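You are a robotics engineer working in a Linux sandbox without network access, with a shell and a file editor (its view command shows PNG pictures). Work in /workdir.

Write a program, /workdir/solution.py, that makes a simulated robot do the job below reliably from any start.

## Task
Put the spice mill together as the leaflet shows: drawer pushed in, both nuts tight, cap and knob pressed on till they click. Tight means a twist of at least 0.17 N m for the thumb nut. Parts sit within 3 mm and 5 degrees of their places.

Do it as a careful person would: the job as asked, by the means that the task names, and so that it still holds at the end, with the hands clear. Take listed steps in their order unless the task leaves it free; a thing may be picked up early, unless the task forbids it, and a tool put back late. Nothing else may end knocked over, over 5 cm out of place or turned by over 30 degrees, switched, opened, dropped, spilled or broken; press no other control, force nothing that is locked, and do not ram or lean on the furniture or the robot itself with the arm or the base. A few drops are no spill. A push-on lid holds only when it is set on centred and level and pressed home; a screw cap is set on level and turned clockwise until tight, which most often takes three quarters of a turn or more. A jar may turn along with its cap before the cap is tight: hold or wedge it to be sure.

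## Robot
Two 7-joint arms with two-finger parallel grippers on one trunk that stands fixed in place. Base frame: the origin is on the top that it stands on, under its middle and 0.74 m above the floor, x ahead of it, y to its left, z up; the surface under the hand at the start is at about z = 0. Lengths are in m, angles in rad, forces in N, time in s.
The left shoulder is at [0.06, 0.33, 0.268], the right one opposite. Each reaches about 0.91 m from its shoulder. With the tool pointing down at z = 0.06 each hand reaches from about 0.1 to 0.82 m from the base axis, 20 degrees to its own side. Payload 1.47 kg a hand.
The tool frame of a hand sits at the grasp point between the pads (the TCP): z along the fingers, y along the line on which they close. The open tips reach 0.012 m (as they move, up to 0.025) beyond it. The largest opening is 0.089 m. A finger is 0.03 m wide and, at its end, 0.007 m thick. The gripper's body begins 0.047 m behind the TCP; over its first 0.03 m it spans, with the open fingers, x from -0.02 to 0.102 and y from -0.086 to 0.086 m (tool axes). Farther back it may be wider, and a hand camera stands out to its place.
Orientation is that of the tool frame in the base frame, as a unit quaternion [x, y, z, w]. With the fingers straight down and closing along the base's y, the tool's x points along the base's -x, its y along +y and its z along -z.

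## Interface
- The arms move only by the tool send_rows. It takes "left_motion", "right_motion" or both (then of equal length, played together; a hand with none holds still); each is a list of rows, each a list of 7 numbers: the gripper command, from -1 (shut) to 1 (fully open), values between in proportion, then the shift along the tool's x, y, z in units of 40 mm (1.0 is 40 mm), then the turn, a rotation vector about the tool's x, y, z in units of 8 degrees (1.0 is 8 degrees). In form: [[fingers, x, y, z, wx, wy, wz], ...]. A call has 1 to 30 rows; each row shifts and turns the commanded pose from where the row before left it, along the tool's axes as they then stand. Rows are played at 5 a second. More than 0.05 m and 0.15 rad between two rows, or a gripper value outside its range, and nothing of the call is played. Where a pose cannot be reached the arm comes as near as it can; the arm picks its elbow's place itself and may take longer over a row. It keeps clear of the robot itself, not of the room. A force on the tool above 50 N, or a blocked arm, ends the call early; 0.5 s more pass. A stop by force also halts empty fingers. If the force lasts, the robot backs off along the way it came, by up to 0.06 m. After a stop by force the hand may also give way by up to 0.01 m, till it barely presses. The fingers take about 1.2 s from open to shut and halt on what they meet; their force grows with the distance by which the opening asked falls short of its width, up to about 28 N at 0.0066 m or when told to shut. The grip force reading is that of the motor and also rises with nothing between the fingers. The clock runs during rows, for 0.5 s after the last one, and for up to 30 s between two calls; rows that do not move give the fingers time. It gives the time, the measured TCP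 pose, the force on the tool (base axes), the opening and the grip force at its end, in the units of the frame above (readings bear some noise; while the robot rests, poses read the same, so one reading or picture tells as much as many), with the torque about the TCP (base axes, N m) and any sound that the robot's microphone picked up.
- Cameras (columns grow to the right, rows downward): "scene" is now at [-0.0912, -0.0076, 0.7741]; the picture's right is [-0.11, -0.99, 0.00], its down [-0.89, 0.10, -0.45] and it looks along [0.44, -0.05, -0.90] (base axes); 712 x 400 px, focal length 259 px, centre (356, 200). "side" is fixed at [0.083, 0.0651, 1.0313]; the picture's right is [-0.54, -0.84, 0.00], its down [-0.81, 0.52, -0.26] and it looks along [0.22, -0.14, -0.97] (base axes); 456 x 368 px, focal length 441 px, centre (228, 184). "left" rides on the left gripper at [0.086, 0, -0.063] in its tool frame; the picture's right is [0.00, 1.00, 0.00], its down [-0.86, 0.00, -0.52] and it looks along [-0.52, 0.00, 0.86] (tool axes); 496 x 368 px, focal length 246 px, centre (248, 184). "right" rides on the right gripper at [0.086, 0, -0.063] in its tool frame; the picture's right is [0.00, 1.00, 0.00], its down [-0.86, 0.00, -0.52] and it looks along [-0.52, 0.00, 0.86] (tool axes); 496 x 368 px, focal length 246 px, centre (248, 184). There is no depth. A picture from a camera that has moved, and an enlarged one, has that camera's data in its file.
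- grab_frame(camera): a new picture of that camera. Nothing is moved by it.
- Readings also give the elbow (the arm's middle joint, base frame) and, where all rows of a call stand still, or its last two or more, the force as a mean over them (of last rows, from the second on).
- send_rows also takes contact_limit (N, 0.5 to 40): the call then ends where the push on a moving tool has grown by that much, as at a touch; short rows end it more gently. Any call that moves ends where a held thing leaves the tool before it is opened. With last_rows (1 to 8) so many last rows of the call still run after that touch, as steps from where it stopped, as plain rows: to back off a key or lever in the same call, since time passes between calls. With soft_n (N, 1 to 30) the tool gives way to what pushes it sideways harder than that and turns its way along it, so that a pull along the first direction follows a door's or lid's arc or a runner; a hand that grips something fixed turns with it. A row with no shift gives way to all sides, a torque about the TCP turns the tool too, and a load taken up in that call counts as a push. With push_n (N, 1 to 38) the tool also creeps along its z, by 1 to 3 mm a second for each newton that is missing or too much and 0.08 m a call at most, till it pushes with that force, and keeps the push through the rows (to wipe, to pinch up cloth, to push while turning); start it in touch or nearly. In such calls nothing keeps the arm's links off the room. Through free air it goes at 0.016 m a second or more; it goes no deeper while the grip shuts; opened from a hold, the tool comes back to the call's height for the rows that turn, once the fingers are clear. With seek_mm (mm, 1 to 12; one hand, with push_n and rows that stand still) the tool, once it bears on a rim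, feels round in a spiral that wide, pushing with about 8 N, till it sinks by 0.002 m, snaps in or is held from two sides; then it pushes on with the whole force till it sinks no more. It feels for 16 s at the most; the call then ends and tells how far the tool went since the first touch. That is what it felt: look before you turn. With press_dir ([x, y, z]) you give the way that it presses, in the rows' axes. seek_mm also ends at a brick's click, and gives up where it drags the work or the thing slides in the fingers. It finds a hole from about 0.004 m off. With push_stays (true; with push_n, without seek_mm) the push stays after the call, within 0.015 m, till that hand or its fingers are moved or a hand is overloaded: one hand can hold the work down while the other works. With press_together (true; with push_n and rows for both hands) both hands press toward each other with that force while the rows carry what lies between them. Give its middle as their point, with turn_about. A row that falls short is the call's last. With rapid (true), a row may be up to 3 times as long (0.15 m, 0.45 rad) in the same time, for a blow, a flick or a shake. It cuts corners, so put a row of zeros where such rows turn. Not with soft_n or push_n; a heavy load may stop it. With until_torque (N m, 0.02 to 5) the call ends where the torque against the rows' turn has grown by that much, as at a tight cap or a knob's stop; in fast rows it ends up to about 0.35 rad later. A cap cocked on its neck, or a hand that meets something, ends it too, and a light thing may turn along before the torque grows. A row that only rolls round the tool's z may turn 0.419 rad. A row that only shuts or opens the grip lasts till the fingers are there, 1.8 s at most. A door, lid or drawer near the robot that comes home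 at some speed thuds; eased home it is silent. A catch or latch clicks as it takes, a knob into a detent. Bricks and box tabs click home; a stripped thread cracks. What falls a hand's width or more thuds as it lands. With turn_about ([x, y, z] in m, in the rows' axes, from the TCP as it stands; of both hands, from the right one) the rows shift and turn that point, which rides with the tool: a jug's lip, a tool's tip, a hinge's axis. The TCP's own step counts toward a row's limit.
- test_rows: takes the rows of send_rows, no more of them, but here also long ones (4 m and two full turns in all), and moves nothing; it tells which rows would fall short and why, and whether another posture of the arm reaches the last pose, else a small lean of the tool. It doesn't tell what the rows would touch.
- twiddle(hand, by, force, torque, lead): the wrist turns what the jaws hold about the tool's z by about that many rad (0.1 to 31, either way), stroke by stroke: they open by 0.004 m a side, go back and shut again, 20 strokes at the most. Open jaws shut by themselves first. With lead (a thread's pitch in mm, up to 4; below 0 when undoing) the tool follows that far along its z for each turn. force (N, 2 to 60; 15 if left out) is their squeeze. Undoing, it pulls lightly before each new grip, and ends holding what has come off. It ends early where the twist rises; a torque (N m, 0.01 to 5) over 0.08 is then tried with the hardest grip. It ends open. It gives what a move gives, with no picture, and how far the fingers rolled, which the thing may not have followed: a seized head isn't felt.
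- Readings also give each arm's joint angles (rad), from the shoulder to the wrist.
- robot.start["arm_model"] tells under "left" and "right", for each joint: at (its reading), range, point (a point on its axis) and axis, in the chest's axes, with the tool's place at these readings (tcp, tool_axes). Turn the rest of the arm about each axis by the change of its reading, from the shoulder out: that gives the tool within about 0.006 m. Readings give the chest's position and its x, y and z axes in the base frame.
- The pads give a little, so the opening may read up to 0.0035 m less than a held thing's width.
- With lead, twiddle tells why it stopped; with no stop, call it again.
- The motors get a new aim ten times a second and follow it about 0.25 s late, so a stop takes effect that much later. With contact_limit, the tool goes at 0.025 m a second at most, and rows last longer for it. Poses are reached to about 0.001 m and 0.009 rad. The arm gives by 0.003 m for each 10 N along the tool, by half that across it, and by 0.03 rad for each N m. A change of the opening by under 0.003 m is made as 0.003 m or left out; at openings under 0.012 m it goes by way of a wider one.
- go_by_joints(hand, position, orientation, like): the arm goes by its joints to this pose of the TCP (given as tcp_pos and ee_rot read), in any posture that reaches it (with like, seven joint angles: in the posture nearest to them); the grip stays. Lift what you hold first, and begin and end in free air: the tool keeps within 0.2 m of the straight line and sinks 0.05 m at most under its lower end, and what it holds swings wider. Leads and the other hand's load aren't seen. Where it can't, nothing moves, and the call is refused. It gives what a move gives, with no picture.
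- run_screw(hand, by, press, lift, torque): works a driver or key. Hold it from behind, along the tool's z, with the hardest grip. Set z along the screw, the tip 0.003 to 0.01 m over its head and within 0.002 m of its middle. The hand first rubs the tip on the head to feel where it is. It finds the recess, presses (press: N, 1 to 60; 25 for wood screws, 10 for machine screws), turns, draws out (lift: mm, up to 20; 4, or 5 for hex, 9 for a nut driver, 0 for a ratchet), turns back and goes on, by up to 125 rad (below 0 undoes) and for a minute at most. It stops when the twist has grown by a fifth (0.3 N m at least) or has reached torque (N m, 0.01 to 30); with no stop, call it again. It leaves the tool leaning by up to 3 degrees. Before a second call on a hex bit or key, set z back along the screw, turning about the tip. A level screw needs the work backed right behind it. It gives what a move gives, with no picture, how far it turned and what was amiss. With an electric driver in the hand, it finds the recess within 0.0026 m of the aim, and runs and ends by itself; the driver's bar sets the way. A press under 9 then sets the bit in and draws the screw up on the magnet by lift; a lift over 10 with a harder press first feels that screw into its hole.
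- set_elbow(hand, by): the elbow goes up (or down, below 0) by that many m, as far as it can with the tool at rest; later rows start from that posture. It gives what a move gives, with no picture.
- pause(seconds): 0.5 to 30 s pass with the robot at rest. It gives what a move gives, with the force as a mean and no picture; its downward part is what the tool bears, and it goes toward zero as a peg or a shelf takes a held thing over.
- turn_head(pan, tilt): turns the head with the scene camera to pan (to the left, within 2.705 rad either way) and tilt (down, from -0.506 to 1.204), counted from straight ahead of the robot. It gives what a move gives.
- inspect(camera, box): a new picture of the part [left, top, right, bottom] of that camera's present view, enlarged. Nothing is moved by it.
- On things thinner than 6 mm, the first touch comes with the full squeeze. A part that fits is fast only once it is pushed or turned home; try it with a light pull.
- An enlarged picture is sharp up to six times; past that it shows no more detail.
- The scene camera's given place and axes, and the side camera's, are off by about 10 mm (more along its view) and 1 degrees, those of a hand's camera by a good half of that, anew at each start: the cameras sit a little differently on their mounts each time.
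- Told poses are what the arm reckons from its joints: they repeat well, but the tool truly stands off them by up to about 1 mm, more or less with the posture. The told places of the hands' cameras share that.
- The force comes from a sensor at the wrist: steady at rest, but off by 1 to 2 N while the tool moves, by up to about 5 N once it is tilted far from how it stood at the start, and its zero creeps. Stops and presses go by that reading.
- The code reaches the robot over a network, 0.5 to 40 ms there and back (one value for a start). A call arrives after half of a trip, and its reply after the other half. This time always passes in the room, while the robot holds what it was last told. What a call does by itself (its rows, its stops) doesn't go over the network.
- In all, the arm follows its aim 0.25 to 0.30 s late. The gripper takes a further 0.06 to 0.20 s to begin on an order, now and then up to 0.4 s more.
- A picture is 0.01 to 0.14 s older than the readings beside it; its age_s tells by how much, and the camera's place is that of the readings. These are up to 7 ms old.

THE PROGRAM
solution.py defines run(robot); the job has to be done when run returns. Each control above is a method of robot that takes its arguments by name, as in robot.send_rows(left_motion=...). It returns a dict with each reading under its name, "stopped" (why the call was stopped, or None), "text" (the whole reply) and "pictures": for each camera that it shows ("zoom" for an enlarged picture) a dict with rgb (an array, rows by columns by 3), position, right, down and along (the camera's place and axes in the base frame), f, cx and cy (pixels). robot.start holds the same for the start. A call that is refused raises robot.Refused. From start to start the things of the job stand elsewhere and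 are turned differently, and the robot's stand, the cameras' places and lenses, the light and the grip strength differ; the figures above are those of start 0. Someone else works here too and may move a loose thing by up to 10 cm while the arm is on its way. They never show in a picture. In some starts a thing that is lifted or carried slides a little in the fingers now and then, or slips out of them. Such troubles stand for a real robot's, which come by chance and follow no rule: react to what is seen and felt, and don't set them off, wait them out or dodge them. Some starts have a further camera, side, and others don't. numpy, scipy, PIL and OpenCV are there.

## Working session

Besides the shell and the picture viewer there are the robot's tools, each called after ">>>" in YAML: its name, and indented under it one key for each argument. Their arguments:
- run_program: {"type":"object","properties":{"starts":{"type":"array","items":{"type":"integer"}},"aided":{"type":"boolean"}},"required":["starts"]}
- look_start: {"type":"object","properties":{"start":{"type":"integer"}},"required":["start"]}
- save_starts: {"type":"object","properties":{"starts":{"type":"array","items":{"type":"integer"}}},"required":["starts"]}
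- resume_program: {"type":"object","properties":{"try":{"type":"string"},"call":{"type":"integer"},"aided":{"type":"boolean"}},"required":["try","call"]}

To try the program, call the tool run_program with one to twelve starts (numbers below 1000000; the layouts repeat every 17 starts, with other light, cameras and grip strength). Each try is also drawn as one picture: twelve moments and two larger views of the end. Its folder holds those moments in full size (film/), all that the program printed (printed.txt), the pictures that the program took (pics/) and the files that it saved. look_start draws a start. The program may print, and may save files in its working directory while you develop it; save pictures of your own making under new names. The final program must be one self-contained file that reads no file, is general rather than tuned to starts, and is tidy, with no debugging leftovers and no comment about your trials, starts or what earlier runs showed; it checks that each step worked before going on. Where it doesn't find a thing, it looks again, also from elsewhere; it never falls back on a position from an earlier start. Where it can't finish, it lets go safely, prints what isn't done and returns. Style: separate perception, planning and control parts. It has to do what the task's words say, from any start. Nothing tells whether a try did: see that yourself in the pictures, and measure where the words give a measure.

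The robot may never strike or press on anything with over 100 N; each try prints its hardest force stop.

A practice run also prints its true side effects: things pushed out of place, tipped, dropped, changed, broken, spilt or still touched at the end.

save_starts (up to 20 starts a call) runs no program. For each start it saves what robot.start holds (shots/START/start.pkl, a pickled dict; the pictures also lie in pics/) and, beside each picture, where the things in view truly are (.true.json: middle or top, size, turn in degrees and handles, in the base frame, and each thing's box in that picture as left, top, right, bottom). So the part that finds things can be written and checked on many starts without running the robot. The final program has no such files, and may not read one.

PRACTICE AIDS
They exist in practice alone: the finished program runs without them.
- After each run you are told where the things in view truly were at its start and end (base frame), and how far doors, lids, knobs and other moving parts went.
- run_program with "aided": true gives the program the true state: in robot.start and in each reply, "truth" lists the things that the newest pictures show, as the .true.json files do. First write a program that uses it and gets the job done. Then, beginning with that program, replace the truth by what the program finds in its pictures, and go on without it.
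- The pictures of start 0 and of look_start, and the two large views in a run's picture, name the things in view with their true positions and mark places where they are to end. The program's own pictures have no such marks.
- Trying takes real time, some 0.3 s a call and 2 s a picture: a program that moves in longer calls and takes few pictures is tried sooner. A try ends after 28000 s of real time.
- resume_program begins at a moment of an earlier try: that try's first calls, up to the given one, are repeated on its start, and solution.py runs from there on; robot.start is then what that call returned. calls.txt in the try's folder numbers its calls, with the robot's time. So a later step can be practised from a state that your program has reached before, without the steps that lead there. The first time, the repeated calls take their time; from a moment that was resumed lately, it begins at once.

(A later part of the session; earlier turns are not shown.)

View /workdir/runs/053_start53/pics/000_scene.png

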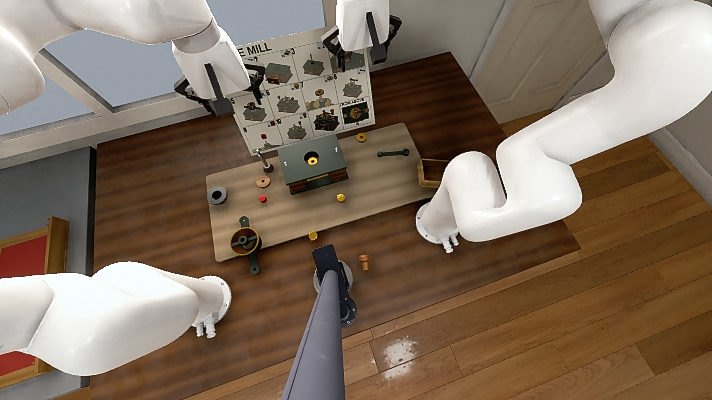

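```bash
cd /workdir && wc -l src/* && cat src/q_lookout.py
```

```text
    20 src/0_head.py
   260 src/a_geometry.py
   277 src/b_models.py
   182 src/c_views.py
   276 src/d_finding.py
   200 src/e_survey.py
    91 src/k_kinematics.py
    92 src/l_room.py
    77 src/m_grasps.py
   476 src/n_planner.py
   193 src/o_control.py
   146 src/p_mover.py
   198 src/q_lookout.py
   357 src/r_job.py
  2845 total
# ======================================================================================
# Control: looking
# ======================================================================================
SEEN = 0.4  # the agreement from which a thing counts as seen
HEAD_TILT = 1.12


class Lookout:
    """Takes the cameras where they are needed, and keeps the scene up to date."""

    def __init__(self, rig, mover):
        self.rig, self.mover, self.planner, self.scene = rig, mover, mover.planner, mover.scene
        self.mill_lost, self.set_ups, self.is_set_up = False, 0, False

    def overview(self, overlooks):
        """Wide views of the table: the head's, then the hands'."""
        for hand in self.rig.hands.values():
            self.mover.park(hand)
        views = [self.rig.head_view(HEAD_TILT)]
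        for side, overlook in itertools.product(SIDES, overlooks):
            self.mover.travel(self.planner.in_the_open(side, *overlook))
            views.append(self.rig.wide_view(side))
        return views

    def hand_at_viewpoint(self, thing, earlier, sides):
        """Bring a hand to where it sees the thing; a viewpoint that it does not get to is ruled out by the mover."""
        for _ in range(4):
            with contextlib.suppress(NoWay):
                return self.mover.travel(self.planner.viewpoint(thing, earlier, sides))
        return None

    def close_views(self, thing, margin, sides=(SIDES, SIDES), shown=None):
        views = []
        for choice in sides:
            if hand := self.hand_at_viewpoint(thing, [view.pose.p for view in views], choice):
                views.append(hand.look((shown or thing).corners, margin))
        if not views:
            raise NoWay(f"no camera can get near the {thing.kind.name}")
        return views

    def calibrate(self, hand):
        """Learn how the hand's camera sits, from its own fingers."""
        before, tries = dict(vars(hand.camera)), []
        for stance in filter(None, (self.planner.over_board(hand.side, along) for along in (0.2, 0.11, 0.27))):
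            self.mover.travel(stance)
            sightings = []
            for opening in (55 * MM, 20 * MM):
                hand.set_opening(opening)
                fingers = Thing.of(Kind("fingers", finger_mesh(hand.opening), (0, 0, 0), 15), hand.pose)
                view = hand.look(fingers.corners, 3 * MM)
                view.body = []
                sightings.append((fingers, view))
            vars(hand.camera).update(before)
            tries.append((calibrate_on_fingers(hand.camera, sightings), dict(vars(hand.camera))))
            if tries[-1][0] > 0.72:
                break
        vars(hand.camera).update(max(tries, key=lambda entry: entry[0], default=(0, before))[1])

    def set_up(self):
        """Find what stands on the table, and correct the cameras by it."""
        scene, hands = self.scene, list(self.rig.hands.values())
        scene.forget()
        for camera in [self.rig.head] + [hand.camera for hand in hands]:
            camera.forget()
        self.set_ups += 1
        head, *views = wide = self.overview(OVERLOOKS[:self.set_ups])
        frame = list(scene.fixed)
        board = self.required(find_level(CUTTING_BOARD, views, frame), "board")
        balance_colours(wide, board, frame)
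        scene.fixed.append(board)
        for hand in hands[::-1]:
            self.calibrate(hand)
        case = self.required(find_level(CASE, views, scene.things), "case")
        scene.mill.append(case)
        board.pose = self.required(find_level(CUTTING_BOARD, views, frame + [case], [board.middle]), "board").pose
        aim_camera(head, [case, board], frame)
        scene.fixed += filter(None, find_surroundings(board, wide, scene.things))

        close = self.close_views(case, 15 * MM, [["left"], ["left"], ["right"], ["right"]])
        doubt = level_doubt(0.01, 0.05)
        adjust([(case, close + views, doubt, 0.6 * MM), (board, views, doubt, 0.6 * MM)], scene.things, 8 * MM,
               [hand.camera for hand in hands])
        face_case(case, close, scene.without(case))
        self.required(agreement(case, close, scene.things)[0] > SEEN, "case")
        adjust([(thing, [head], np.repeat([0.3 * MM, 0.001], 3), 0.3 * MM) for thing in (case, board)], scene.things,
               6 * MM, [self.rig.head])
        adjust([(thing, wide, doubt, 0.5 * MM) for thing in scene.fixed[len(frame):]], scene.things, 6 * MM)
        self.find_parts(wide)
        self.is_set_up = True
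        if scene.missing():
            self.review(2)

    @staticmethod
    def required(found, name):
        if not found:
            raise Setback(f"the {name} was not found")
        return found

    def find_parts(self, views, thorough=False, barred=()):
        """Look in the views for the parts that are not accounted for, but not where the barred ones seemed to be."""
        for kind in sorted(self.scene.missing(), key=SEARCH_ORDER.index):
            thing = find_part(kind, views, self.scene.things, thorough, barred)
            if thing and agreement(thing, views, self.scene.things)[0] > 0.3:
                self.scene.loose.append(thing)

    def take_stock(self):
        """Look the table over again, and from more places if a part is missing."""
        if self.is_set_up:
            self.review(1)
            if self.scene.missing():
                self.review(2)

    def review(self, places, barred=()):
        """Look from so many places with each hand: follow the mill, forget what is gone, find what is missing."""
        scene, views = self.scene, self.overview(OVERLOOKS[:places])
        mill = scene.whole_mill()
        adjust([(mill, views, level_doubt(5 * MM, 0.05), 0.5 * MM)], scene.fixed, 6 * MM)
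        if self.mill_lost or agreement(mill, views, scene.fixed + scene.loose)[0] < SEEN:
            mill = self.required(find_level(mill.kind, views, scene.fixed), "mill")
            face_case(mill, views, scene.fixed)
            scene.move_mill(mill.pose)
            self.mill_lost = False
        shares = [agreement(thing, views, scene.things) for thing in scene.loose]
        scene.loose = [thing for thing, (share, length) in zip(scene.loose, shares) if share > SEEN or length < 0.02]
        self.find_parts(views, places > 1, barred)

    def examine(self, thing):
        """Fit a loose part from close by; forget it if it is not there."""
        try:
            views = self.close_views(thing, 12 * MM + 0.5 * thing.kind.radius)
            share = refit_part(thing, views, self.scene.without(thing))
        except NoWay:
            share = 0.0
        if share < SEEN:
            self.scene.loose.remove(thing)
        return share >= SEEN

    def get(self, kind, near):
        """A loose part of the kind, seen from close by. If there is none it is sought, each time from more places."""
        barred = []
        for search in range(5):
            if search:
                self.review(search, barred if search < 4 else ())
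            for thing in sorted((t for t in self.scene.loose if t.kind is kind), key=lambda t: norm(t.middle - near)):
                seeming = copy.copy(thing)
                if self.examine(thing):
                    return thing
                barred.append(seeming)
        raise Setback(f"the {kind.name} was not found")

    def confirm(self, hand, thing):
        """See from the hand that is about to take a part that it is still there, and just where."""
        view, others, before = hand.look(thing.corners, 10 * MM), self.scene.without(thing), thing.pose
        is_level = abs(before.R[2, 2]) > 0.9999
        doubt = level_doubt(MM, 0.02) if is_level else doubt_about(thing, thing.middle, [0.7 * MM] * 3, [0.02] * 3)
        adjust([(thing, [view], doubt, 0.2 * MM)], others, 2 * MM)
        share, length = agreement(thing, [view], others)
        if share < 0.55 * SEEN and length > 0.02:
            self.scene.loose.remove(thing)
            raise Setback(f"the {thing.kind.name} is no longer where it was")

    def check_load(self, hand):
        """See how the part lies in the fingers."""
        held = hand.held
        if refit_load(held, hand.pose, hand.look(held.corners, 8 * MM), self.scene.things) < 0.7 * SEEN:
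            raise Setback(f"the {held.kind.name} does not lie well in the fingers")
        hand.load = Thing.of(held.kind, hand.pose.inverse() * held.pose)

    def follow_mill(self, mill, views, others):
        if refit_mill(mill, views, self.scene.fixed + self.scene.loose + others) < SEEN:
            self.mill_lost = True
            raise Setback("the mill is no longer where it was")
        self.scene.move_mill(mill.pose)

    def check_mill(self, hand):
        """See from this hand just where the mill stands, if enough of it is in sight."""
        mill, held = self.scene.whole_mill(), [hand.held] if hand.load else []
        view = hand.look(mill.corners, 0)
        if agreement(mill, [view], self.scene.fixed + self.scene.loose + held)[1] > 0.25:
            self.follow_mill(mill, [view], held)

    def inspect_mill(self, *parts):
        """Fit parts of the mill anew, against the rest of it. Returns the agreement of the first."""
        scene, rest = self.scene, self.scene.whole_mill(but=parts[0])
        views = self.close_views(parts[0], 0, shown=scene.whole_mill())
        apart = [] if parts[0] is scene.case else [parts[0]]
        self.follow_mill(rest, views, apart)
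        for view in views:
            steady(view, rest, scene.fixed + scene.loose + apart)
        for thing in parts:
            if thing.kind is DRAWER:
                refit_drawer(thing, scene.case, views, scene.without(thing))
            elif thing.kind is SPINDLE:
                adjust([(thing, views, np.r_[[0.2 * MM] * 3, 0.03, 0.03, 1e-3], 0.15 * MM)], scene.things, 4 * MM)
            elif thing.kind is not CASE:
                adjust([(thing, views, doubt_about(thing, thing.middle, [2 * MM] * 3, [0.04] * 3), 0.15 * MM)],
                       scene.things, 4 * MM)
        return agreement(parts[0], views, scene.things)[0]
```

```bash
cd /workdir && cat src/r_job.py
```

```text
# ======================================================================================
# The job
# ======================================================================================
LEAD, TIGHT, TIGHT_ENOUGH = 1 * MM, 0.235, 0.195  # the nuts' thread, and their twists in N m
TRIES = 9


class Job:
    def __init__(self, robot):
        self.rig, self.scene = Rig(robot), Scene()
        self.planner = Planner({side: hand.chain for side, hand in self.rig.hands.items()}, self.scene)
        self.mover = Mover(self.rig, self.planner)
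        self.lookout = Lookout(self.rig, self.mover)

    def steps(self):
        drawer, spindle, ring, hopper, first_nut, second_nut, wheel, crank, cap, knob = SEATS
        return [("look the table over", self.lookout.set_up),
                ("turn the case to face the robot", self.turn_case),
                ("put the drawer in", self.mount, drawer),
                ("push the drawer home", self.push_drawer, drawer),
                ("put the spindle in", self.mount, spindle),
                ("put the burr ring in", self.mount, ring),
                ("put the hopper on", self.mount, hopper),
                ("start the first nut", self.mount, first_nut),
                ("tighten the first nut", self.tighten, first_nut),
                ("start the second nut", self.mount, second_nut),
                ("tighten the second nut", self.tighten, second_nut),
                ("put the setting wheel on", self.mount, wheel),
                ("put the crank on", self.mount_crank, crank),
                ("put the cap on", self.mount, cap),
                ("press the cap till it clicks", self.press_cap),
                ("put the knob on", self.mount, knob),
                ("press the knob till it clicks", self.pinch_knob)]

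    def run(self):
        steps = self.steps()
        while steps and self.attempt(*steps[0]):
            steps.pop(0)
        self.stand_clear()
        print("Not done: " + "; ".join(step[0] for step in steps) if steps else "The spice mill is put together.")

    def attempt(self, name, step, *arguments):
        """Do a step; after a setback of any kind come clear, look the table over and try again."""
        for tried in range(TRIES):
            try:
                if tried:
                    self.mover.come_clear()
                    self.lookout.take_stock()
                step(*arguments)
                self.planner.barred = []
                return True
            except Exception as setback:
                print(f"Trying to {name}: {setback}.")
        return False

    def stand_clear(self):
        for _ in range(3):
            try:
                self.mover.come_clear()
                for hand in self.rig.hands.values():
                    self.mover.park(hand)
                    hand.set_opening(WIDEST)
                return
            except Exception as setback:
                print(f"Trying to stand clear: {setback}.")

    # ---- Getting hold of parts

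    def take(self, thing, transfer):
        hand = self.mover.travel(transfer.take)
        self.lookout.confirm(hand, thing)
        self.mover.pick(hand, thing, transfer.grasp)
        return hand

    def carry(self, thing, transfer):
        self.take(thing, transfer)
        self.mover.put_down(transfer.leave)

    def shift(self, thing, sweep=()):
        """Lay a part on a free spot, upright if that can be done; tells whether there was a way."""
        planner = self.planner
        transfer = planner.at_a_pinch(lambda: planner.shifting(thing, True, sweep)
                                      or planner.shifting(thing, False, sweep))
        if transfer:
            self.carry(thing, transfer)
        return bool(transfer)

    def clear(self, sweep, keep=None, also_free=()):
        """Move loose parts out of a sweep."""
        for thing in self.planner.in_the_way(sweep, [thing for thing in self.scene.loose if thing is not keep]):
            if self.lookout.examine(thing) and self.planner.in_the_way(sweep, [thing]):
                if not self.shift(thing, [*sweep, *also_free]):
                    raise Setback(f"the {thing.kind.name} is in the way and cannot be taken")

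    def roll_out(self, thing):
        """Roll a part under a finger, out of the corner where it lies; tells whether there was a way."""
        transfer = self.planner.at_a_pinch(lambda: self.planner.rolling(thing))
        if transfer:
            hand, stroke = self.mover.travel(transfer.take), transfer.leave.tool.p - transfer.take.tool.p
            self.lookout.confirm(hand, thing)
            self.mover.close_in(hand, transfer.take.tool.raised(4 * MM))
            hand.feel(transfer.take.tool.raised(-3 * MM), 2, MM)
            hand.nudge(-1.2 * MM * EZ)
            hand.nudge(stroke, 2 * MM)
            thing.pose, hand.stance = thing.pose.shifted(stroke / 2), transfer.leave
            self.mover.withdraw(hand)
        return bool(transfer)

    def make_room(self, thing):
        """When there is no way to take a part: move a neighbour off, roll the part out, or allow what was ruled out."""
        for other in sorted(self.scene.loose, key=lambda other: norm(other.middle - thing.middle))[1:3]:
            if norm(other.middle - thing.middle) < 0.12 and self.lookout.examine(other) and self.shift(other):
                return
        if not self.roll_out(thing):
            self.planner.barred = []
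            raise Setback(f"there is no way to take the {thing.kind.name}")

    def fetch(self, seat):
        """Take up the part for a seat, with the way there cleared. Returns the hand and its stance at the seat."""
        for _ in range(6):
            thing = self.lookout.get(seat.kind, self.scene.place_of(seat).p)
            transfer = self.planner.next_move(thing, seat)
            if not transfer:
                self.make_room(thing)
            elif not transfer.mounts:
                self.carry(thing, transfer)
            else:
                sweep = self.planner.sweep(transfer.leave, transfer.grasp.load(seat.kind))
                self.clear(sweep, thing, self.planner.sweep(transfer.take))
                return self.take(thing, transfer), transfer.leave
        raise Setback(f"the {seat.kind.name} cannot be brought to lie well")

    # ---- Putting parts on

    def present(self, hand, seat, stance):
        """Hold the load before its seat and look at both. Returns the tool's pose that sets it on."""
        for _ in range(3):
            self.mover.travel(stance)
            self.lookout.check_load(hand)
            self.lookout.check_mill(hand)
            tool = min((self.scene.place_of(seat) * level(seat.short, yaw) * hand.grasp.pose for yaw in seat.yaws),
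                       key=lambda pose: norm(stance.tool.step_to(pose)[3:]))
            off = stance.tool.step_to(tool)
            if norm(off[:3]) < 7 * MM + norm(seat.short) * (seat.kind is not DRAWER) and norm(off[3:]) < 8 * DEG:
                return tool
            stance = self.planner.seating(seat, hand.side, hand.grasp, self.planner.rooms(self.scene.things)[hand.side])
        raise Setback(f"the {seat.kind.name} keeps sliding in the fingers")

    def set_on(self, hand, seat, tool):
        way = self.scene.place_of(seat).R @ (seat.way - seat.short)
        out, mover = unit(way), self.mover
        if seat.kind is HOPPER:
            over_studs = tool.raised(22 * MM)
            led = self.scene.on_spindle(over_studs * hand.load.pose) * hand.load.pose.inverse()
            hand.creep(led.shifted(way - 22 * MM * EZ), 5 * MM)
            mover.work_in(hand, led, out, overrun=0)
            hand.feel(over_studs)
        else:
            hand.creep(tool.shifted(way), 5 * MM)
        if seat.kind is DRAWER:
            mover.work_in(hand, tool, out, limit=4, overrun=0)
        elif seat.kind is KNOB:
            mover.work_in(hand, tool, out, limit=2, overrun=0)
        elif seat.kind is NUT:
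            mover.work_in(hand, tool, out, slack=6 * MM)
            self.start_thread(hand)
        else:
            mover.work_in(hand, tool, out)
        if seat.kind is CAP:
            self.rig.sounds = ""
            hand.feel(hand.pose.raised(-9 * MM), 16, 1.5 * MM)
            hand.nudge(4 * MM * EZ)

    def start_thread(self, hand):
        """Turn the nut on its stud under a light push, and pull to see that the thread has caught."""
        axis, first = hand.held.pose.p, hand.aim.raised(-0.6 * MM)
        angles = np.arange(0, min(hand.stance.roll, TWIST_LIMIT - hand.twist, 3.9), 0.13)
        hand.follow([first.turned(-angle * EZ, axis).raised(-angle * LEAD / (2 * np.pi)) for angle in angles])
        calm = hand.force[2]
        hand.nudge(2.5 * MM * EZ)
        if hand.force[2] > calm - 2.5:
            raise Setback("the nut's thread has not caught")
        hand.nudge(-2 * MM * EZ)

    def mount(self, seat):
        hand, stance = self.fetch(seat)
        for tries_left in (2, 1, 0):
            tool = self.present(hand, seat, stance)
            try:
                self.set_on(hand, seat, tool)
                break
            except Setback:
                if not hand.load or not tries_left:
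                    raise
                stance = hand.stance
                self.mover.withdraw(hand)
        thing = self.mover.release(hand, self.scene.mill)
        if seat.kind is CAP and self.clicks():
            thing.pose = self.scene.place_of(seat)
        elif seat.kind not in (DRAWER, NUT):
            self.verify(thing, seat)

    def verify(self, thing, seat):
        """See that a part sits at its seat, or is ready to be pressed there. If not, it counts as loose again."""
        bearer = SPINDLE if seat.kind in (RING, HOPPER, WHEEL, CRANK) else CRANK if seat.kind in (CAP, KNOB) else None
        short = norm(seat.short)
        for _ in range(2):
            share = self.lookout.inspect_mill(thing, *[other for other in self.scene.mill if other.kind is bearer])
            off = self.scene.place_of(seat).local(thing.pose.p)
            is_seated = norm(off[:2]) < 3 * MM and off[2] < short + 2.5 * MM and thing.pose.tilt < 7 * DEG
            if share > 0.7 * SEEN and is_seated:
                thing.pose = thing.pose.raised(0 if short else -off[2])
                return
        self.scene.mill.remove(thing)
        self.scene.loose.append(thing)
        raise Setback(f"the {seat.kind.name} is not seen at its place")

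    # ---- The steps that are more than putting on

    def turn_case(self):
        """Turn the case on the board if its front faces away, so that the drawer cannot go in."""
        for _ in range(3):
            if self.planner.drawer_can_go_in(self.scene.case.pose):
                return
            stance = self.lookout.required(self.planner.turning_case(), "way to turn the case")
            self.clear(stance.sweep)
            hand = self.mover.travel(stance)
            self.lookout.check_mill(hand)
            self.mover.close_in(hand, self.scene.case.pose * stance.grasp.pose)
            self.mover.grip(hand, stance.grasp.width)
            self.lookout.mill_lost = True
            hand.nudge(5.5 * MM * EZ, 2 * MM)
            for tool, _ in stance.sweep[1:]:
                hand.follow(hand.line(Pose(np.r_[tool.p[:2], hand.aim.p[2]], tool.R), 5 * MM, 0.07))
            hand.feel(hand.pose.raised(-8 * MM), 12, 1.5 * MM)
            self.scene.move_mill(level(np.r_[(hand.pose * stance.grasp.pose.inverse()).p[:2], CASE.floor],
                                       (hand.pose * stance.grasp.pose.inverse()).yaw))
            hand.stance = Stance(hand.side, hand.pose, stance.way, hand.joints, stance.opening)
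            self.mover.withdraw(hand)
            self.lookout.inspect_mill(self.scene.case)
            self.lookout.mill_lost = False
        raise Setback("the case does not come round")

    def push_drawer(self, seat):
        """Take the drawer by its knob, lift its front, which sinks while it stands out, and push it home."""
        drawer = self.scene.first(DRAWER)
        for _ in range(3):
            if self.lookout.inspect_mill(drawer) < 0.7 * SEEN:
                raise Setback("the drawer is not seen in the case")
            place, knob = self.scene.place_of(seat), drawer.pose(DRAWER_KNOB)
            if norm(knob - place(DRAWER_KNOB)) < 2.2 * MM:
                return
            transfer = self.lookout.required(self.planner.pushing(knob), "way to the drawer")
            self.clear(self.planner.sweep(transfer.take) + self.planner.sweep(transfer.leave))
            hand, home, inward = self.mover.travel(transfer.take), transfer.leave.tool, place.R @ EY
            self.mover.close_in(hand, transfer.take.tool)
            self.mover.grip(hand, DRAWER_KNOB_WIDTH)
            hand.feel(home.shifted((hand.pose.p - home.p) @ inward * inward), 6, 3 * MM)
            hand.feel(home.shifted(-4 * MM * inward), 6, 4 * MM)
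            hand.feel(home.shifted(3 * MM * inward), 4, 1.5 * MM)
            drawer.pose, hand.stance = place.shifted(hand.pose.p - home.p), transfer.leave
            self.mover.withdraw(hand)
        raise Setback("the drawer is not home")

    def tighten(self, seat):
        """Run the nut down stroke by stroke, then turn it on in small steps till it is tight."""
        nuts = [thing for thing in self.scene.mill if thing.kind is NUT]
        nut = min(nuts, key=lambda thing: norm(thing.pose.p - self.scene.place_of(seat).p))
        stance = self.planner.screwing(seat, nut)
        hand, width = self.mover.travel(stance), HANDLES[NUT][0].width
        self.lookout.check_mill(hand)
        place = self.scene.place_of(seat)
        first = Pose(np.r_[place.p[:2], stance.tool.p[2]], stance.tool.R)
        self.mover.close_in(hand, first)
        begin, stroke = hand.twist, min(stance.roll, TWIST_LIMIT - hand.twist)
        for _ in range(int(8 * 2 * np.pi / stroke) + 1):
            self.mover.grip(hand, width)
            stopped = hand.roll(stroke, until_torque=0.1)
            hand.set_opening(stance.opening)
            hand.roll(begin - hand.twist)
            if stopped:
                break
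        hand.move(first)
        nut.pose = place
        calm, twist = hand.torque[2], 0.0
        self.mover.grip(hand, width)
        for _ in range(10):
            hand.roll(8 * DEG, 4 * DEG)
            twist = max(twist, hand.torque[2] - calm)
            if twist > TIGHT:
                break
        self.mover.withdraw(hand)
        self.lookout.inspect_mill(nut)
        if twist < TIGHT_ENOUGH or nut.pose.p[2] - place.p[2] > 2.5 * MM:
            raise Setback("the nut is not tight")

    def square_spindle(self):
        """Grip the spindle's square from one side after another till the fingers lie flat, and turn it in line."""
        spindle = self.scene.first(SPINDLE)
        yaws = self.scene.case.pose.yaw + np.arange(4) * np.pi / 2
        stance = self.planner.gripping(spindle.pose(SPINDLE_SQUARE - 2.5 * MM * EZ), 7 * MM, yaws, [spindle], [9 * MM])
        hand = self.mover.travel(stance)
        self.lookout.check_mill(hand)
        self.mover.close_in(hand, self.scene.on_spindle(stance.tool))
        step = -np.sign(hand.twist) * 28 * DEG
        for steps in range(5):
            hand.set_opening(0)
            if hand.opening < 7.8 * MM:
                hand.roll(-steps * step, 0.2)
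                break
            hand.set_opening(stance.opening)
            hand.roll(step)
        self.mover.withdraw(hand)

    def mount_crank(self, seat):
        self.square_spindle()
        self.mount(seat)

    def clicks(self):
        return self.rig.sounds.count("snap") - self.rig.sounds.count("pop")

    def press_cap(self, clicks=1):
        """Press on the cap with shut fingers, unless it has clicked."""
        if self.clicks() < clicks:
            cap = self.scene.first(CAP)
            stance = self.planner.gripping(cap.pose(18 * MM * EZ), 0, CLOCK, [cap], [0])
            hand = self.mover.travel(stance)
            self.mover.close_in(hand, stance.tool)
            hand.feel(stance.tool.raised(-15 * MM), 27, 1.5 * MM)
            self.mover.withdraw(hand)
        if self.clicks() < clicks:
            raise Setback("the cap has not clicked")

    def pinch_knob(self):
        """Squeeze the knob onto the crank, which could not bear a push from above, and turn the crank to its place."""
        crank, knob, case = self.scene.first(CRANK), self.scene.first(KNOB), self.scene.case
        stance = self.planner.pinching(crank, knob)
        hand = self.mover.travel(stance)
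        self.mover.close_in(hand, stance.tool)
        self.mover.grip(hand, KNOB_STACK)
        off = wrap(case.pose.yaw - crank.pose.yaw) * EZ
        if norm(off) > DEG:
            hand.follow(hand.line(hand.aim.turned(off, crank.pose.p), 3 * MM))
            crank.pose = crank.pose.turned(off)
        knob.pose = self.scene.place_of(SEATS[-1])
        self.mover.withdraw(hand)
        self.lookout.inspect_mill(crank, knob)
        if "pop" in self.rig.sounds:
            self.press_cap(2)
        if self.clicks() < 2:
            raise Setback("the knob has not clicked")
        if abs(wrap(case.pose.yaw - crank.pose.yaw)) > 3 * DEG:
            raise Setback("the crank does not point along the case")


def run(robot):
    Job(robot).run()
```

```bash
cd /workdir && cat src/d_finding.py
```

```text
# ======================================================================================
# Perception: finding things by their colours and edges
# ======================================================================================
# Each material from shade to gleam, and how widely its red and its yellow tint spread.
PALETTE = {
    GREEN: ((0.04, 0.04), [(8, 13, 7), (33, 43, 34), (63, 78, 68), (91, 106, 95), (128, 138, 131), (165, 168, 165)]),
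    BRASS: ((0.06, 0.30), [(46, 21, 0), (87, 54, 4), (141, 102, 12), (185, 145, 35), (236, 205, 75), (255, 250, 170)]),
    RED: ((0.25, 0.10), [(51, 6, 2), (95, 12, 6), (155, 45, 38), (185, 72, 64), (215, 110, 100)]),
    BEECH: ((0.05, 0.12), [(50, 19, 3), (85, 43, 12), (130, 77, 35), (162, 105, 64), (188, 130, 88), (215, 155, 115)]),
    STEEL: ((0.04, 0.05), [(26, 21, 14), (51, 44, 35), (77, 71, 63), (105, 101, 98), (140, 137, 136), (230, 230, 230)]),
    WALNUT: ((0.11, 0.14), [(4, 2, 1), (24, 9, 2), (48, 22, 7), (63, 33, 12), (82, 48, 22)]),
    PINE: ((0.04, 0.10), [(43, 22, 3), (70, 45, 14), (94, 68, 31), (120, 90, 49), (160, 128, 85), (204, 173, 128)]),
    BOARD: ((0.02, 0.03), [(45, 35, 21), (80, 66, 47), (112, 96, 75), (145, 126, 101), (205, 181, 149)]),
    PAPER: ((0.03, 0.04), [(125, 123, 113), (190, 188, 178), (255, 255, 250)]),
    ROBOT: ((0.05, 0.06), [(12, 11, 11), (45, 42, 44), (75, 70, 74)]),
    TABLE: ((0.06, 0.08), [(25, 12, 5), (61, 35, 17), (80, 53, 32), (104, 76, 56), (126, 99, 81), (151, 127, 112)]),
}
BOARD_TINT = np.array([1.152, 1.0, 0.798])
COLOUR_LOW, COLOUR_STEP, COLOUR_BINS = np.array([-0.7, -0.5, 2.3]), np.array([0.025, 0.025, 0.14]), (100, 110, 26)
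DIRECTIONS = 8
EYES = np.array([heading(2.399963 * k) * np.sqrt(1 - z * z) + z * EZ
                 for k, z in enumerate(np.linspace(-0.998, 0.998, 400))])
TABLE_X, TABLE_Y = (-0.08, 0.70), (-0.62, 0.62)


def colour_bins(rgb):
    r, g, b = np.moveaxis(np.log(np.maximum(rgb, 0) + 10), -1, 0)
    bins = np.rint((np.stack([r - g, g - b, g], -1) - COLOUR_LOW) / COLOUR_STEP).astype(int)
    return np.ravel_multi_index(np.moveaxis(bins, -1, 0), COLOUR_BINS, mode="clip")


@functools.cache
def colour_table():
    """For each colour and material a vote, from -1 (some other material) to 1 (this one)."""
    likely = []
    for spread, shades in PALETTE.values():
        path = np.vstack([np.linspace(a, b, 20) for a, b in zip(shades, shades[1:])])
        counts = np.bincount(colour_bins(path), minlength=np.prod(COLOUR_BINS)).reshape(COLOUR_BINS) / len(path)
        blur = np.r_[spread, 0.22] / COLOUR_STEP
        likely.append((gaussian_filter(counts, blur) + 0.2 * gaussian_filter(counts, blur + [3, 4, 1])).ravel())
    likely = np.array(likely, np.float32).T
    common = likely * [1 if m in (TABLE, BOARD) else 0 if m in (PAPER, ROBOT) else 0.25 for m in PALETTE]
    rivals = np.stack([np.delete(common, m, 1).max(1) for m in PALETTE], 1)
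    return np.clip(np.log((likely + 1e-6) / (rivals + 1e-6)) / 2, -1, 1).astype(np.float32)


def colour_votes(view, rgb):
    return colour_table()[colour_bins(rgb / view.camera.cast)]


def explains(behind, material):
    """Whether a known thing's material accounts for a vote for the other material."""
    return (behind == material) | (behind == PAPER) | (behind == ROBOT) & np.isin(material, (STEEL, GREEN, PAPER))


def balance_colours(views, board, others):
    """Learn each camera's colour cast from the board."""
    points = board.pose(board.mesh.patches(EZ, 600)[0])
    for camera in {view.camera for view in views}:
        seen = np.vstack([view.read(view.rgb, points[view.shows(points, others)])[0]
                          for view in views if view.camera is camera])
        if len(seen) > 50:
            camera.cast = (np.median((seen + 1) / (seen[:, 1:2] + 1), 0) / BOARD_TINT).astype(np.float32)


class Clues:
    """A piece of a view as layers: edges by their direction, then the votes for each material."""

    def __init__(self, view, others, slack):
        self.view = view
        strength, angle = view.edges()
        edges = strength[..., None] * np.cos(angle[..., None] - np.arange(DIRECTIONS) * np.pi / DIRECTIONS) ** 6
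        if slack:
            edges = cv2.GaussianBlur(cv2.dilate(edges, np.ones((2 * slack + 1,) * 2)), (0, 0), slack)
        votes = colour_votes(view, cv2.GaussianBlur(view.rgb, (0, 0), 0.6))
        height, width = angle.shape
        v, u = np.mgrid[1:height + 2:3, 1:width + 2:3].reshape(2, -1)
        ahead = np.c_[(np.c_[u, v] - view.centre) / view.focal, np.ones(len(u))]
        behind, material = view.meets(view.pose(ahead), others)
        depth = 1 + behind / np.linalg.norm(ahead, axis=1)
        cell = np.arange(height)[:, None] // 3 * len(set(u)) + np.arange(width) // 3
        explained = explains(material[cell, None], np.arange(len(PALETTE)))
        layers = np.dstack([edges - 0.35, np.where(explained, np.minimum(votes, 0), votes)])
        self.layers = np.pad(layers.astype(np.float32), ((1, 1), (1, 1), (0, 0)))
        self.depth = np.pad(depth[cell], 1).astype(np.float32)

    def sketch(self, thing, count):
        return sketch(thing.kind, thing.pose.local(self.view.pose.p), count)[None]

    def score(self, kind, turns, lumps, rows=None):
        """How well the thing is borne out, for each turn (first index) and each place of its lump."""
        view, centre = self.view, lumps.mean(1)
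        if rows is None:
            toward = np.einsum("mi,mij->mj", view.pose.p - centre, turns)
            rows = np.array([template(kind, k) for k in (toward @ EYES.T).argmax(1)])
        points = rows[..., :3] @ turns.transpose(0, 2, 1) + centre[:, None]
        pixels = view.project(points)
        along = view.project(points + rows[..., 3:6] @ turns.transpose(0, 2, 1)) - pixels
        direction = np.rint(np.arctan2(along[..., 0], -along[..., 1]) * DIRECTIONS / np.pi) % DIRECTIONS
        layer = np.where(rows[..., 6] < 0, direction, rows[..., 6] + DIRECTIONS).astype(np.int32)
        shifts = (view.project(lumps) - view.project(centre)[:, None]).astype(np.float32)
        height, width, count = self.layers.shape
        u, v = (np.clip(((pixels[:, None, :, k] + 1.5).astype(np.float32) + shifts[:, :, None, k]).astype(np.int32),
                        0, size - 1) for k, size in enumerate((width, height)))
        cell = v * width + u
        shown = self.depth.take(cell) > (view.pose.local(points)[:, None, :, 2] - 0.3 * kind.radius).astype(np.float32)
        return (self.layers.take(cell * count + layer[:, None]) * shown @ rows[..., 7:])[..., 0]


def sketch(kind, eye, count):
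    """What the eye should see of a thing, as rows of: a point from its lump, a tangent, a material, a weight.

    Edges have the material -1. Just outside the outline, the colour that lies inside it counts against the thing.
    """
    face, materials, areas = kind.mesh.patches(eye, count)
    edge, tangents, lengths = kind.mesh.outline(eye, 2 * count)
    aside = cross(tangents, edge - eye)
    sides = (edge + np.multiply.outer([1, -1], units(aside)) * 0.12 * kind.radius)[:, ::2]
    met = kind.mesh.cast(eye, units(sides - eye).reshape(-1, 3))[1].reshape(2, -1)
    rim = (met < 0).sum(0) == 1
    found = np.vstack([np.c_[face, 0 * face, materials, areas / kind.radius],
                       np.c_[edge, 0.1 * tangents, -np.ones(len(edge)), lengths],
                       *(np.c_[side, 0 * side, met.max(0), np.where(here < 0, -0.6, 0.6) * lengths[::2]][rim]
                         for side, here in zip(sides, met))])[:4 * count]
    rows = np.zeros((4 * count, 8), np.float32)
    rows[:len(found)] = (found - np.r_[kind.lump, np.zeros(5)]) / np.r_[np.ones(7), kind.radius]
    return rows


@functools.cache
def template(kind, eye):
    """A sparse sketch of a thing as one of the EYES sees it."""
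    return sketch(kind, kind.lump + EYES[eye] * (0.3 + 2 * kind.radius), 48)


@functools.cache
def turns_of(kind, widest):
    """The ways in which a thing may lie, tilted by up to the widest angle."""
    step = max(0.3 * kind.radius / np.linalg.norm(kind.mesh.points - kind.lump, axis=1).max(), 6 * DEG)
    spins = [0] if kind.is_round else np.linspace(0, 2 * np.pi, int(2 * np.pi / step), endpoint=False)
    lean = np.pi / 2 / np.ceil(np.pi / 2 / step) if kind.is_round else 18 * DEG
    return np.array([turn(tilt * heading(way)) @ turn(spin * EZ)
                     for tilt in np.arange(0, widest + 0.01, lean)
                     for way in np.linspace(0, 2 * np.pi, int(2 * np.pi * np.sin(tilt) / lean + 1), endpoint=False)
                     for spin in spins], np.float32)


def likely_spots(kind, views, others, count, xs=TABLE_X, ys=TABLE_Y):
    """Places where the views show the colours of the thing's lump, the best first."""
    def smooth(values, width=2):
        return gaussian_filter(values.reshape(cells.shape[:2]), width, mode="constant").ravel()

    step = kind.radius / 3.5
    cells = np.stack(np.meshgrid(np.arange(*xs, step), np.arange(*ys, step), [0.0], indexing="ij"), -1)[:, :, 0]
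    cells[..., 2] = (ground(cells, others) if kind.is_part else kind.floor) + kind.lump[2]
    points, total = cells.reshape(-1, 3), 0
    materials = np.unique(kind.mesh.materials[np.linalg.norm(kind.mesh.points[kind.mesh.faces].mean(1) - kind.lump,
                                                             axis=1) < 2 * kind.radius])
    for view in views:
        rgb, inside = view.read(view.rgb, points)
        votes = np.maximum(colour_votes(view, rgb)[:, materials].max(1), -0.3) * inside
        lit = np.flatnonzero(votes > 0)
        behind, material = view.meets(points[lit], others)
        votes[lit[(behind < 0) | explains(material[:, None], materials).any(1)]] = 0
        edged = view.read(view.near_edge, points)[0] if kind.is_part else np.ones(len(points))
        total = total + (smooth(votes) - 0.8 * smooth(np.maximum(votes, 0), 7)) * np.minimum(smooth(edged) / 0.3, 1)
    spots = []
    while len(spots) < count and total.max() > 0:
        spots.append(points[total.argmax()])
        total[np.linalg.norm(points[:, :2] - spots[-1][:2], axis=1) < 1.1 * kind.radius] = 0
    return spots


def clues_about(points, margin, pixel, views, others, slack):
    return [Clues(piece, others, slack) for view in views if (piece := view.around(points, margin, pixel))]


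def guesses_at(kind, spot, turns, views, others, count):
    """The poses about a spot that the views bear out best, each with its score; no two alike."""
    reach = np.linalg.norm(kind.mesh.points - kind.lump, axis=1).max()
    clues = clues_about(spot, 1.3 * (reach + 0.6 * kind.radius), kind.radius / 13, views, others, 1)
    shifts = np.array([(x, y, 0) for x in range(-3, 4) for y in range(-3, 4)]) * 0.2 * kind.radius
    feet = kind.mesh.cloud[np.linspace(0, len(kind.mesh.cloud) - 1, 120).astype(int)] - kind.lump
    best = []
    for some in np.array_split(turns, len(turns) // 100 + 1):
        lumps = np.tile(spot * [1, 1, 0] + shifts, (len(some), 1, 1))
        points = lumps[:, :, None] + (feet @ some.transpose(0, 2, 1))[:, None]
        lumps[..., 2] = (ground(points, others) - points[..., 2]).max(2) if kind.is_part else kind.floor + kind.lump[2]
        scores = sum((clue.score(kind, some, lumps) for clue in clues), np.zeros(lumps.shape[:2]))
        best += [(score.max(), Pose(lump[score.argmax()] - R @ kind.lump, R))
                 for score, lump, R in zip(scores, lumps, some)]
    guesses, axes = [], slice(2 if kind.is_round else 0, 3)
    for score, pose in sorted(best, key=lambda guess: -guess[0]):
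        if all(dots(pose.R.T[axes], other.R.T[axes]).min() < np.cos(35 * DEG) for _, other in guesses):
            guesses.append((score, pose))
            if len(guesses) == count:
                break
    return guesses


def climb(sightings, pivot, doubt, rounds=7, tries=400):
    """The motion about the pivot, within the doubt, after which things agree best with their clues."""
    sketches = [(thing, clue, clue.sketch(thing, 80)) for thing, clues in sightings for clue in clues]
    random, middle, spread = np.random.default_rng(0), np.zeros(6), np.eye(6)
    for _ in range(rounds):
        draws = random.multivariate_normal(middle, spread, tries)
        shifts, turns = (draws * doubt)[:, :3], Rotation.from_rotvec((draws * doubt)[:, 3:]).as_matrix()
        scores = -0.02 * dots(draws, draws)
        for thing, clue, rows in sketches:
            lumps = pivot + shifts + turns @ (thing.pose(thing.kind.lump) - pivot)
            scores += clue.score(thing.kind, turns @ thing.pose.R, lumps[:, None], rows)[:, 0]
        best = draws[np.argsort(-scores)[:tries // 16]]
        middle, spread = best.mean(0), 1.5 * np.cov(best.T)
    return Pose(pivot).stepped(middle * doubt) * Pose(-pivot)


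def aim_camera(view, landmarks, others):
    """Correct a camera roughly, so that its view shows the landmarks where they are."""
    corners = np.vstack([thing.corners for thing in landmarks])
    radius = min(thing.kind.radius for thing in landmarks)
    for pixel, share in ((radius / 10, 1.0), (radius / 25, 0.5)):
        clues = clues_about(corners, 12 * pixel, pixel, [view], others, 1)
        motion = climb([(thing, clues) for thing in landmarks], view.pose.p, view.camera.doubt * share, tries=800)
        view.camera.correction = Pose().step_to(view.told.inverse() * motion.inverse() * view.pose)


def level_doubt(shift, angle):
    """Doubts of a pose that stays level on its ground."""
    return np.array([shift, shift, 1e-5, 1e-5, 1e-5, angle])


def merit(thing, views, others):
    """The score of a fitted thing, less what it floats over or sinks into the ground."""
    kind, points = thing.kind, thing.cloud
    clues = clues_about(thing.corners, 0.3 * kind.radius, kind.radius / 30, views, others, 0)
    score = sum(clue.score(kind, thing.pose.R[None], thing.pose(kind.lump)[None, None], clue.sketch(thing, 500))[0, 0]
                for clue in clues)
    gap = abs(np.percentile(points[:, 2] - ground(points, others), 1)) if kind.is_part else 0
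    return score - max(gap / MM - 2, 0) * 0.3 * len(clues)


def clashes(thing, others):
    """Whether the thing's lump lies where some other thing is."""
    lump = thing.pose(thing.kind.lump)
    return any(np.linalg.norm(other.mesh.cloud - other.pose.local(lump), axis=1).min() < 0.25 * thing.kind.radius
               for other in others if other.kind and other.kind.is_part)


def settle(thing, views, others):
    """Set a fitted thing exactly level on the ground if it is nearly so, or the views bear that out as well."""
    kind, up = thing.kind, np.sign(thing.pose.R[2, 2]) * EZ
    if abs(thing.pose.R[2, 2]) > np.cos(15 * DEG):
        flat = Thing.of(kind, thing.pose.turned(turn_vector(turn_between(thing.pose.R[:, 2], up)), thing.middle))
        flat.pose = flat.pose.raised((ground(flat.cloud, others, 2 * MM) - flat.cloud[:, 2]).max())
        adjust([(flat, views, level_doubt(2 * MM, 0.05), 0.5 * MM)], others, 2 * MM)
        is_near = np.linalg.norm(flat.corners - thing.corners, axis=1).max() < 3.5 * MM
        if is_near or agreement(flat, views, others)[0] > agreement(thing, views, others)[0] - 0.03:
            thing.pose = flat.pose
    if kind.is_round:
        thing.pose = thing.pose * level((0, 0, 0), azimuth(thing.pose.R[2]))


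def find(kind, spots, turns, views, others, count=6):
    """Fitted things of a kind at the spots, with their merit, the best first."""
    guesses = [guess for spot in spots for guess in guesses_at(kind, spot, turns, views, others, 4)]
    found = []
    for _, pose in sorted(guesses, key=lambda guess: -guess[0])[:count]:
        thing = Thing.of(kind, pose)
        doubt = np.repeat([0.3 * kind.radius, 0.2], 3) if kind.is_part else level_doubt(0.4 * kind.radius, 0.1)
        if not kind.is_part:
            clues = clues_about(thing.corners, kind.radius, kind.radius / 20, views, others, 1)
            thing.pose = climb([(thing, clues)], thing.middle, doubt) * pose
        adjust([(thing, views, doubt, 0.5 * MM)], others, 0.25 * kind.radius)
        if not clashes(thing, others):
            found.append((merit(thing, views, others), thing))
    return sorted(found, key=lambda entry: -entry[0])
```

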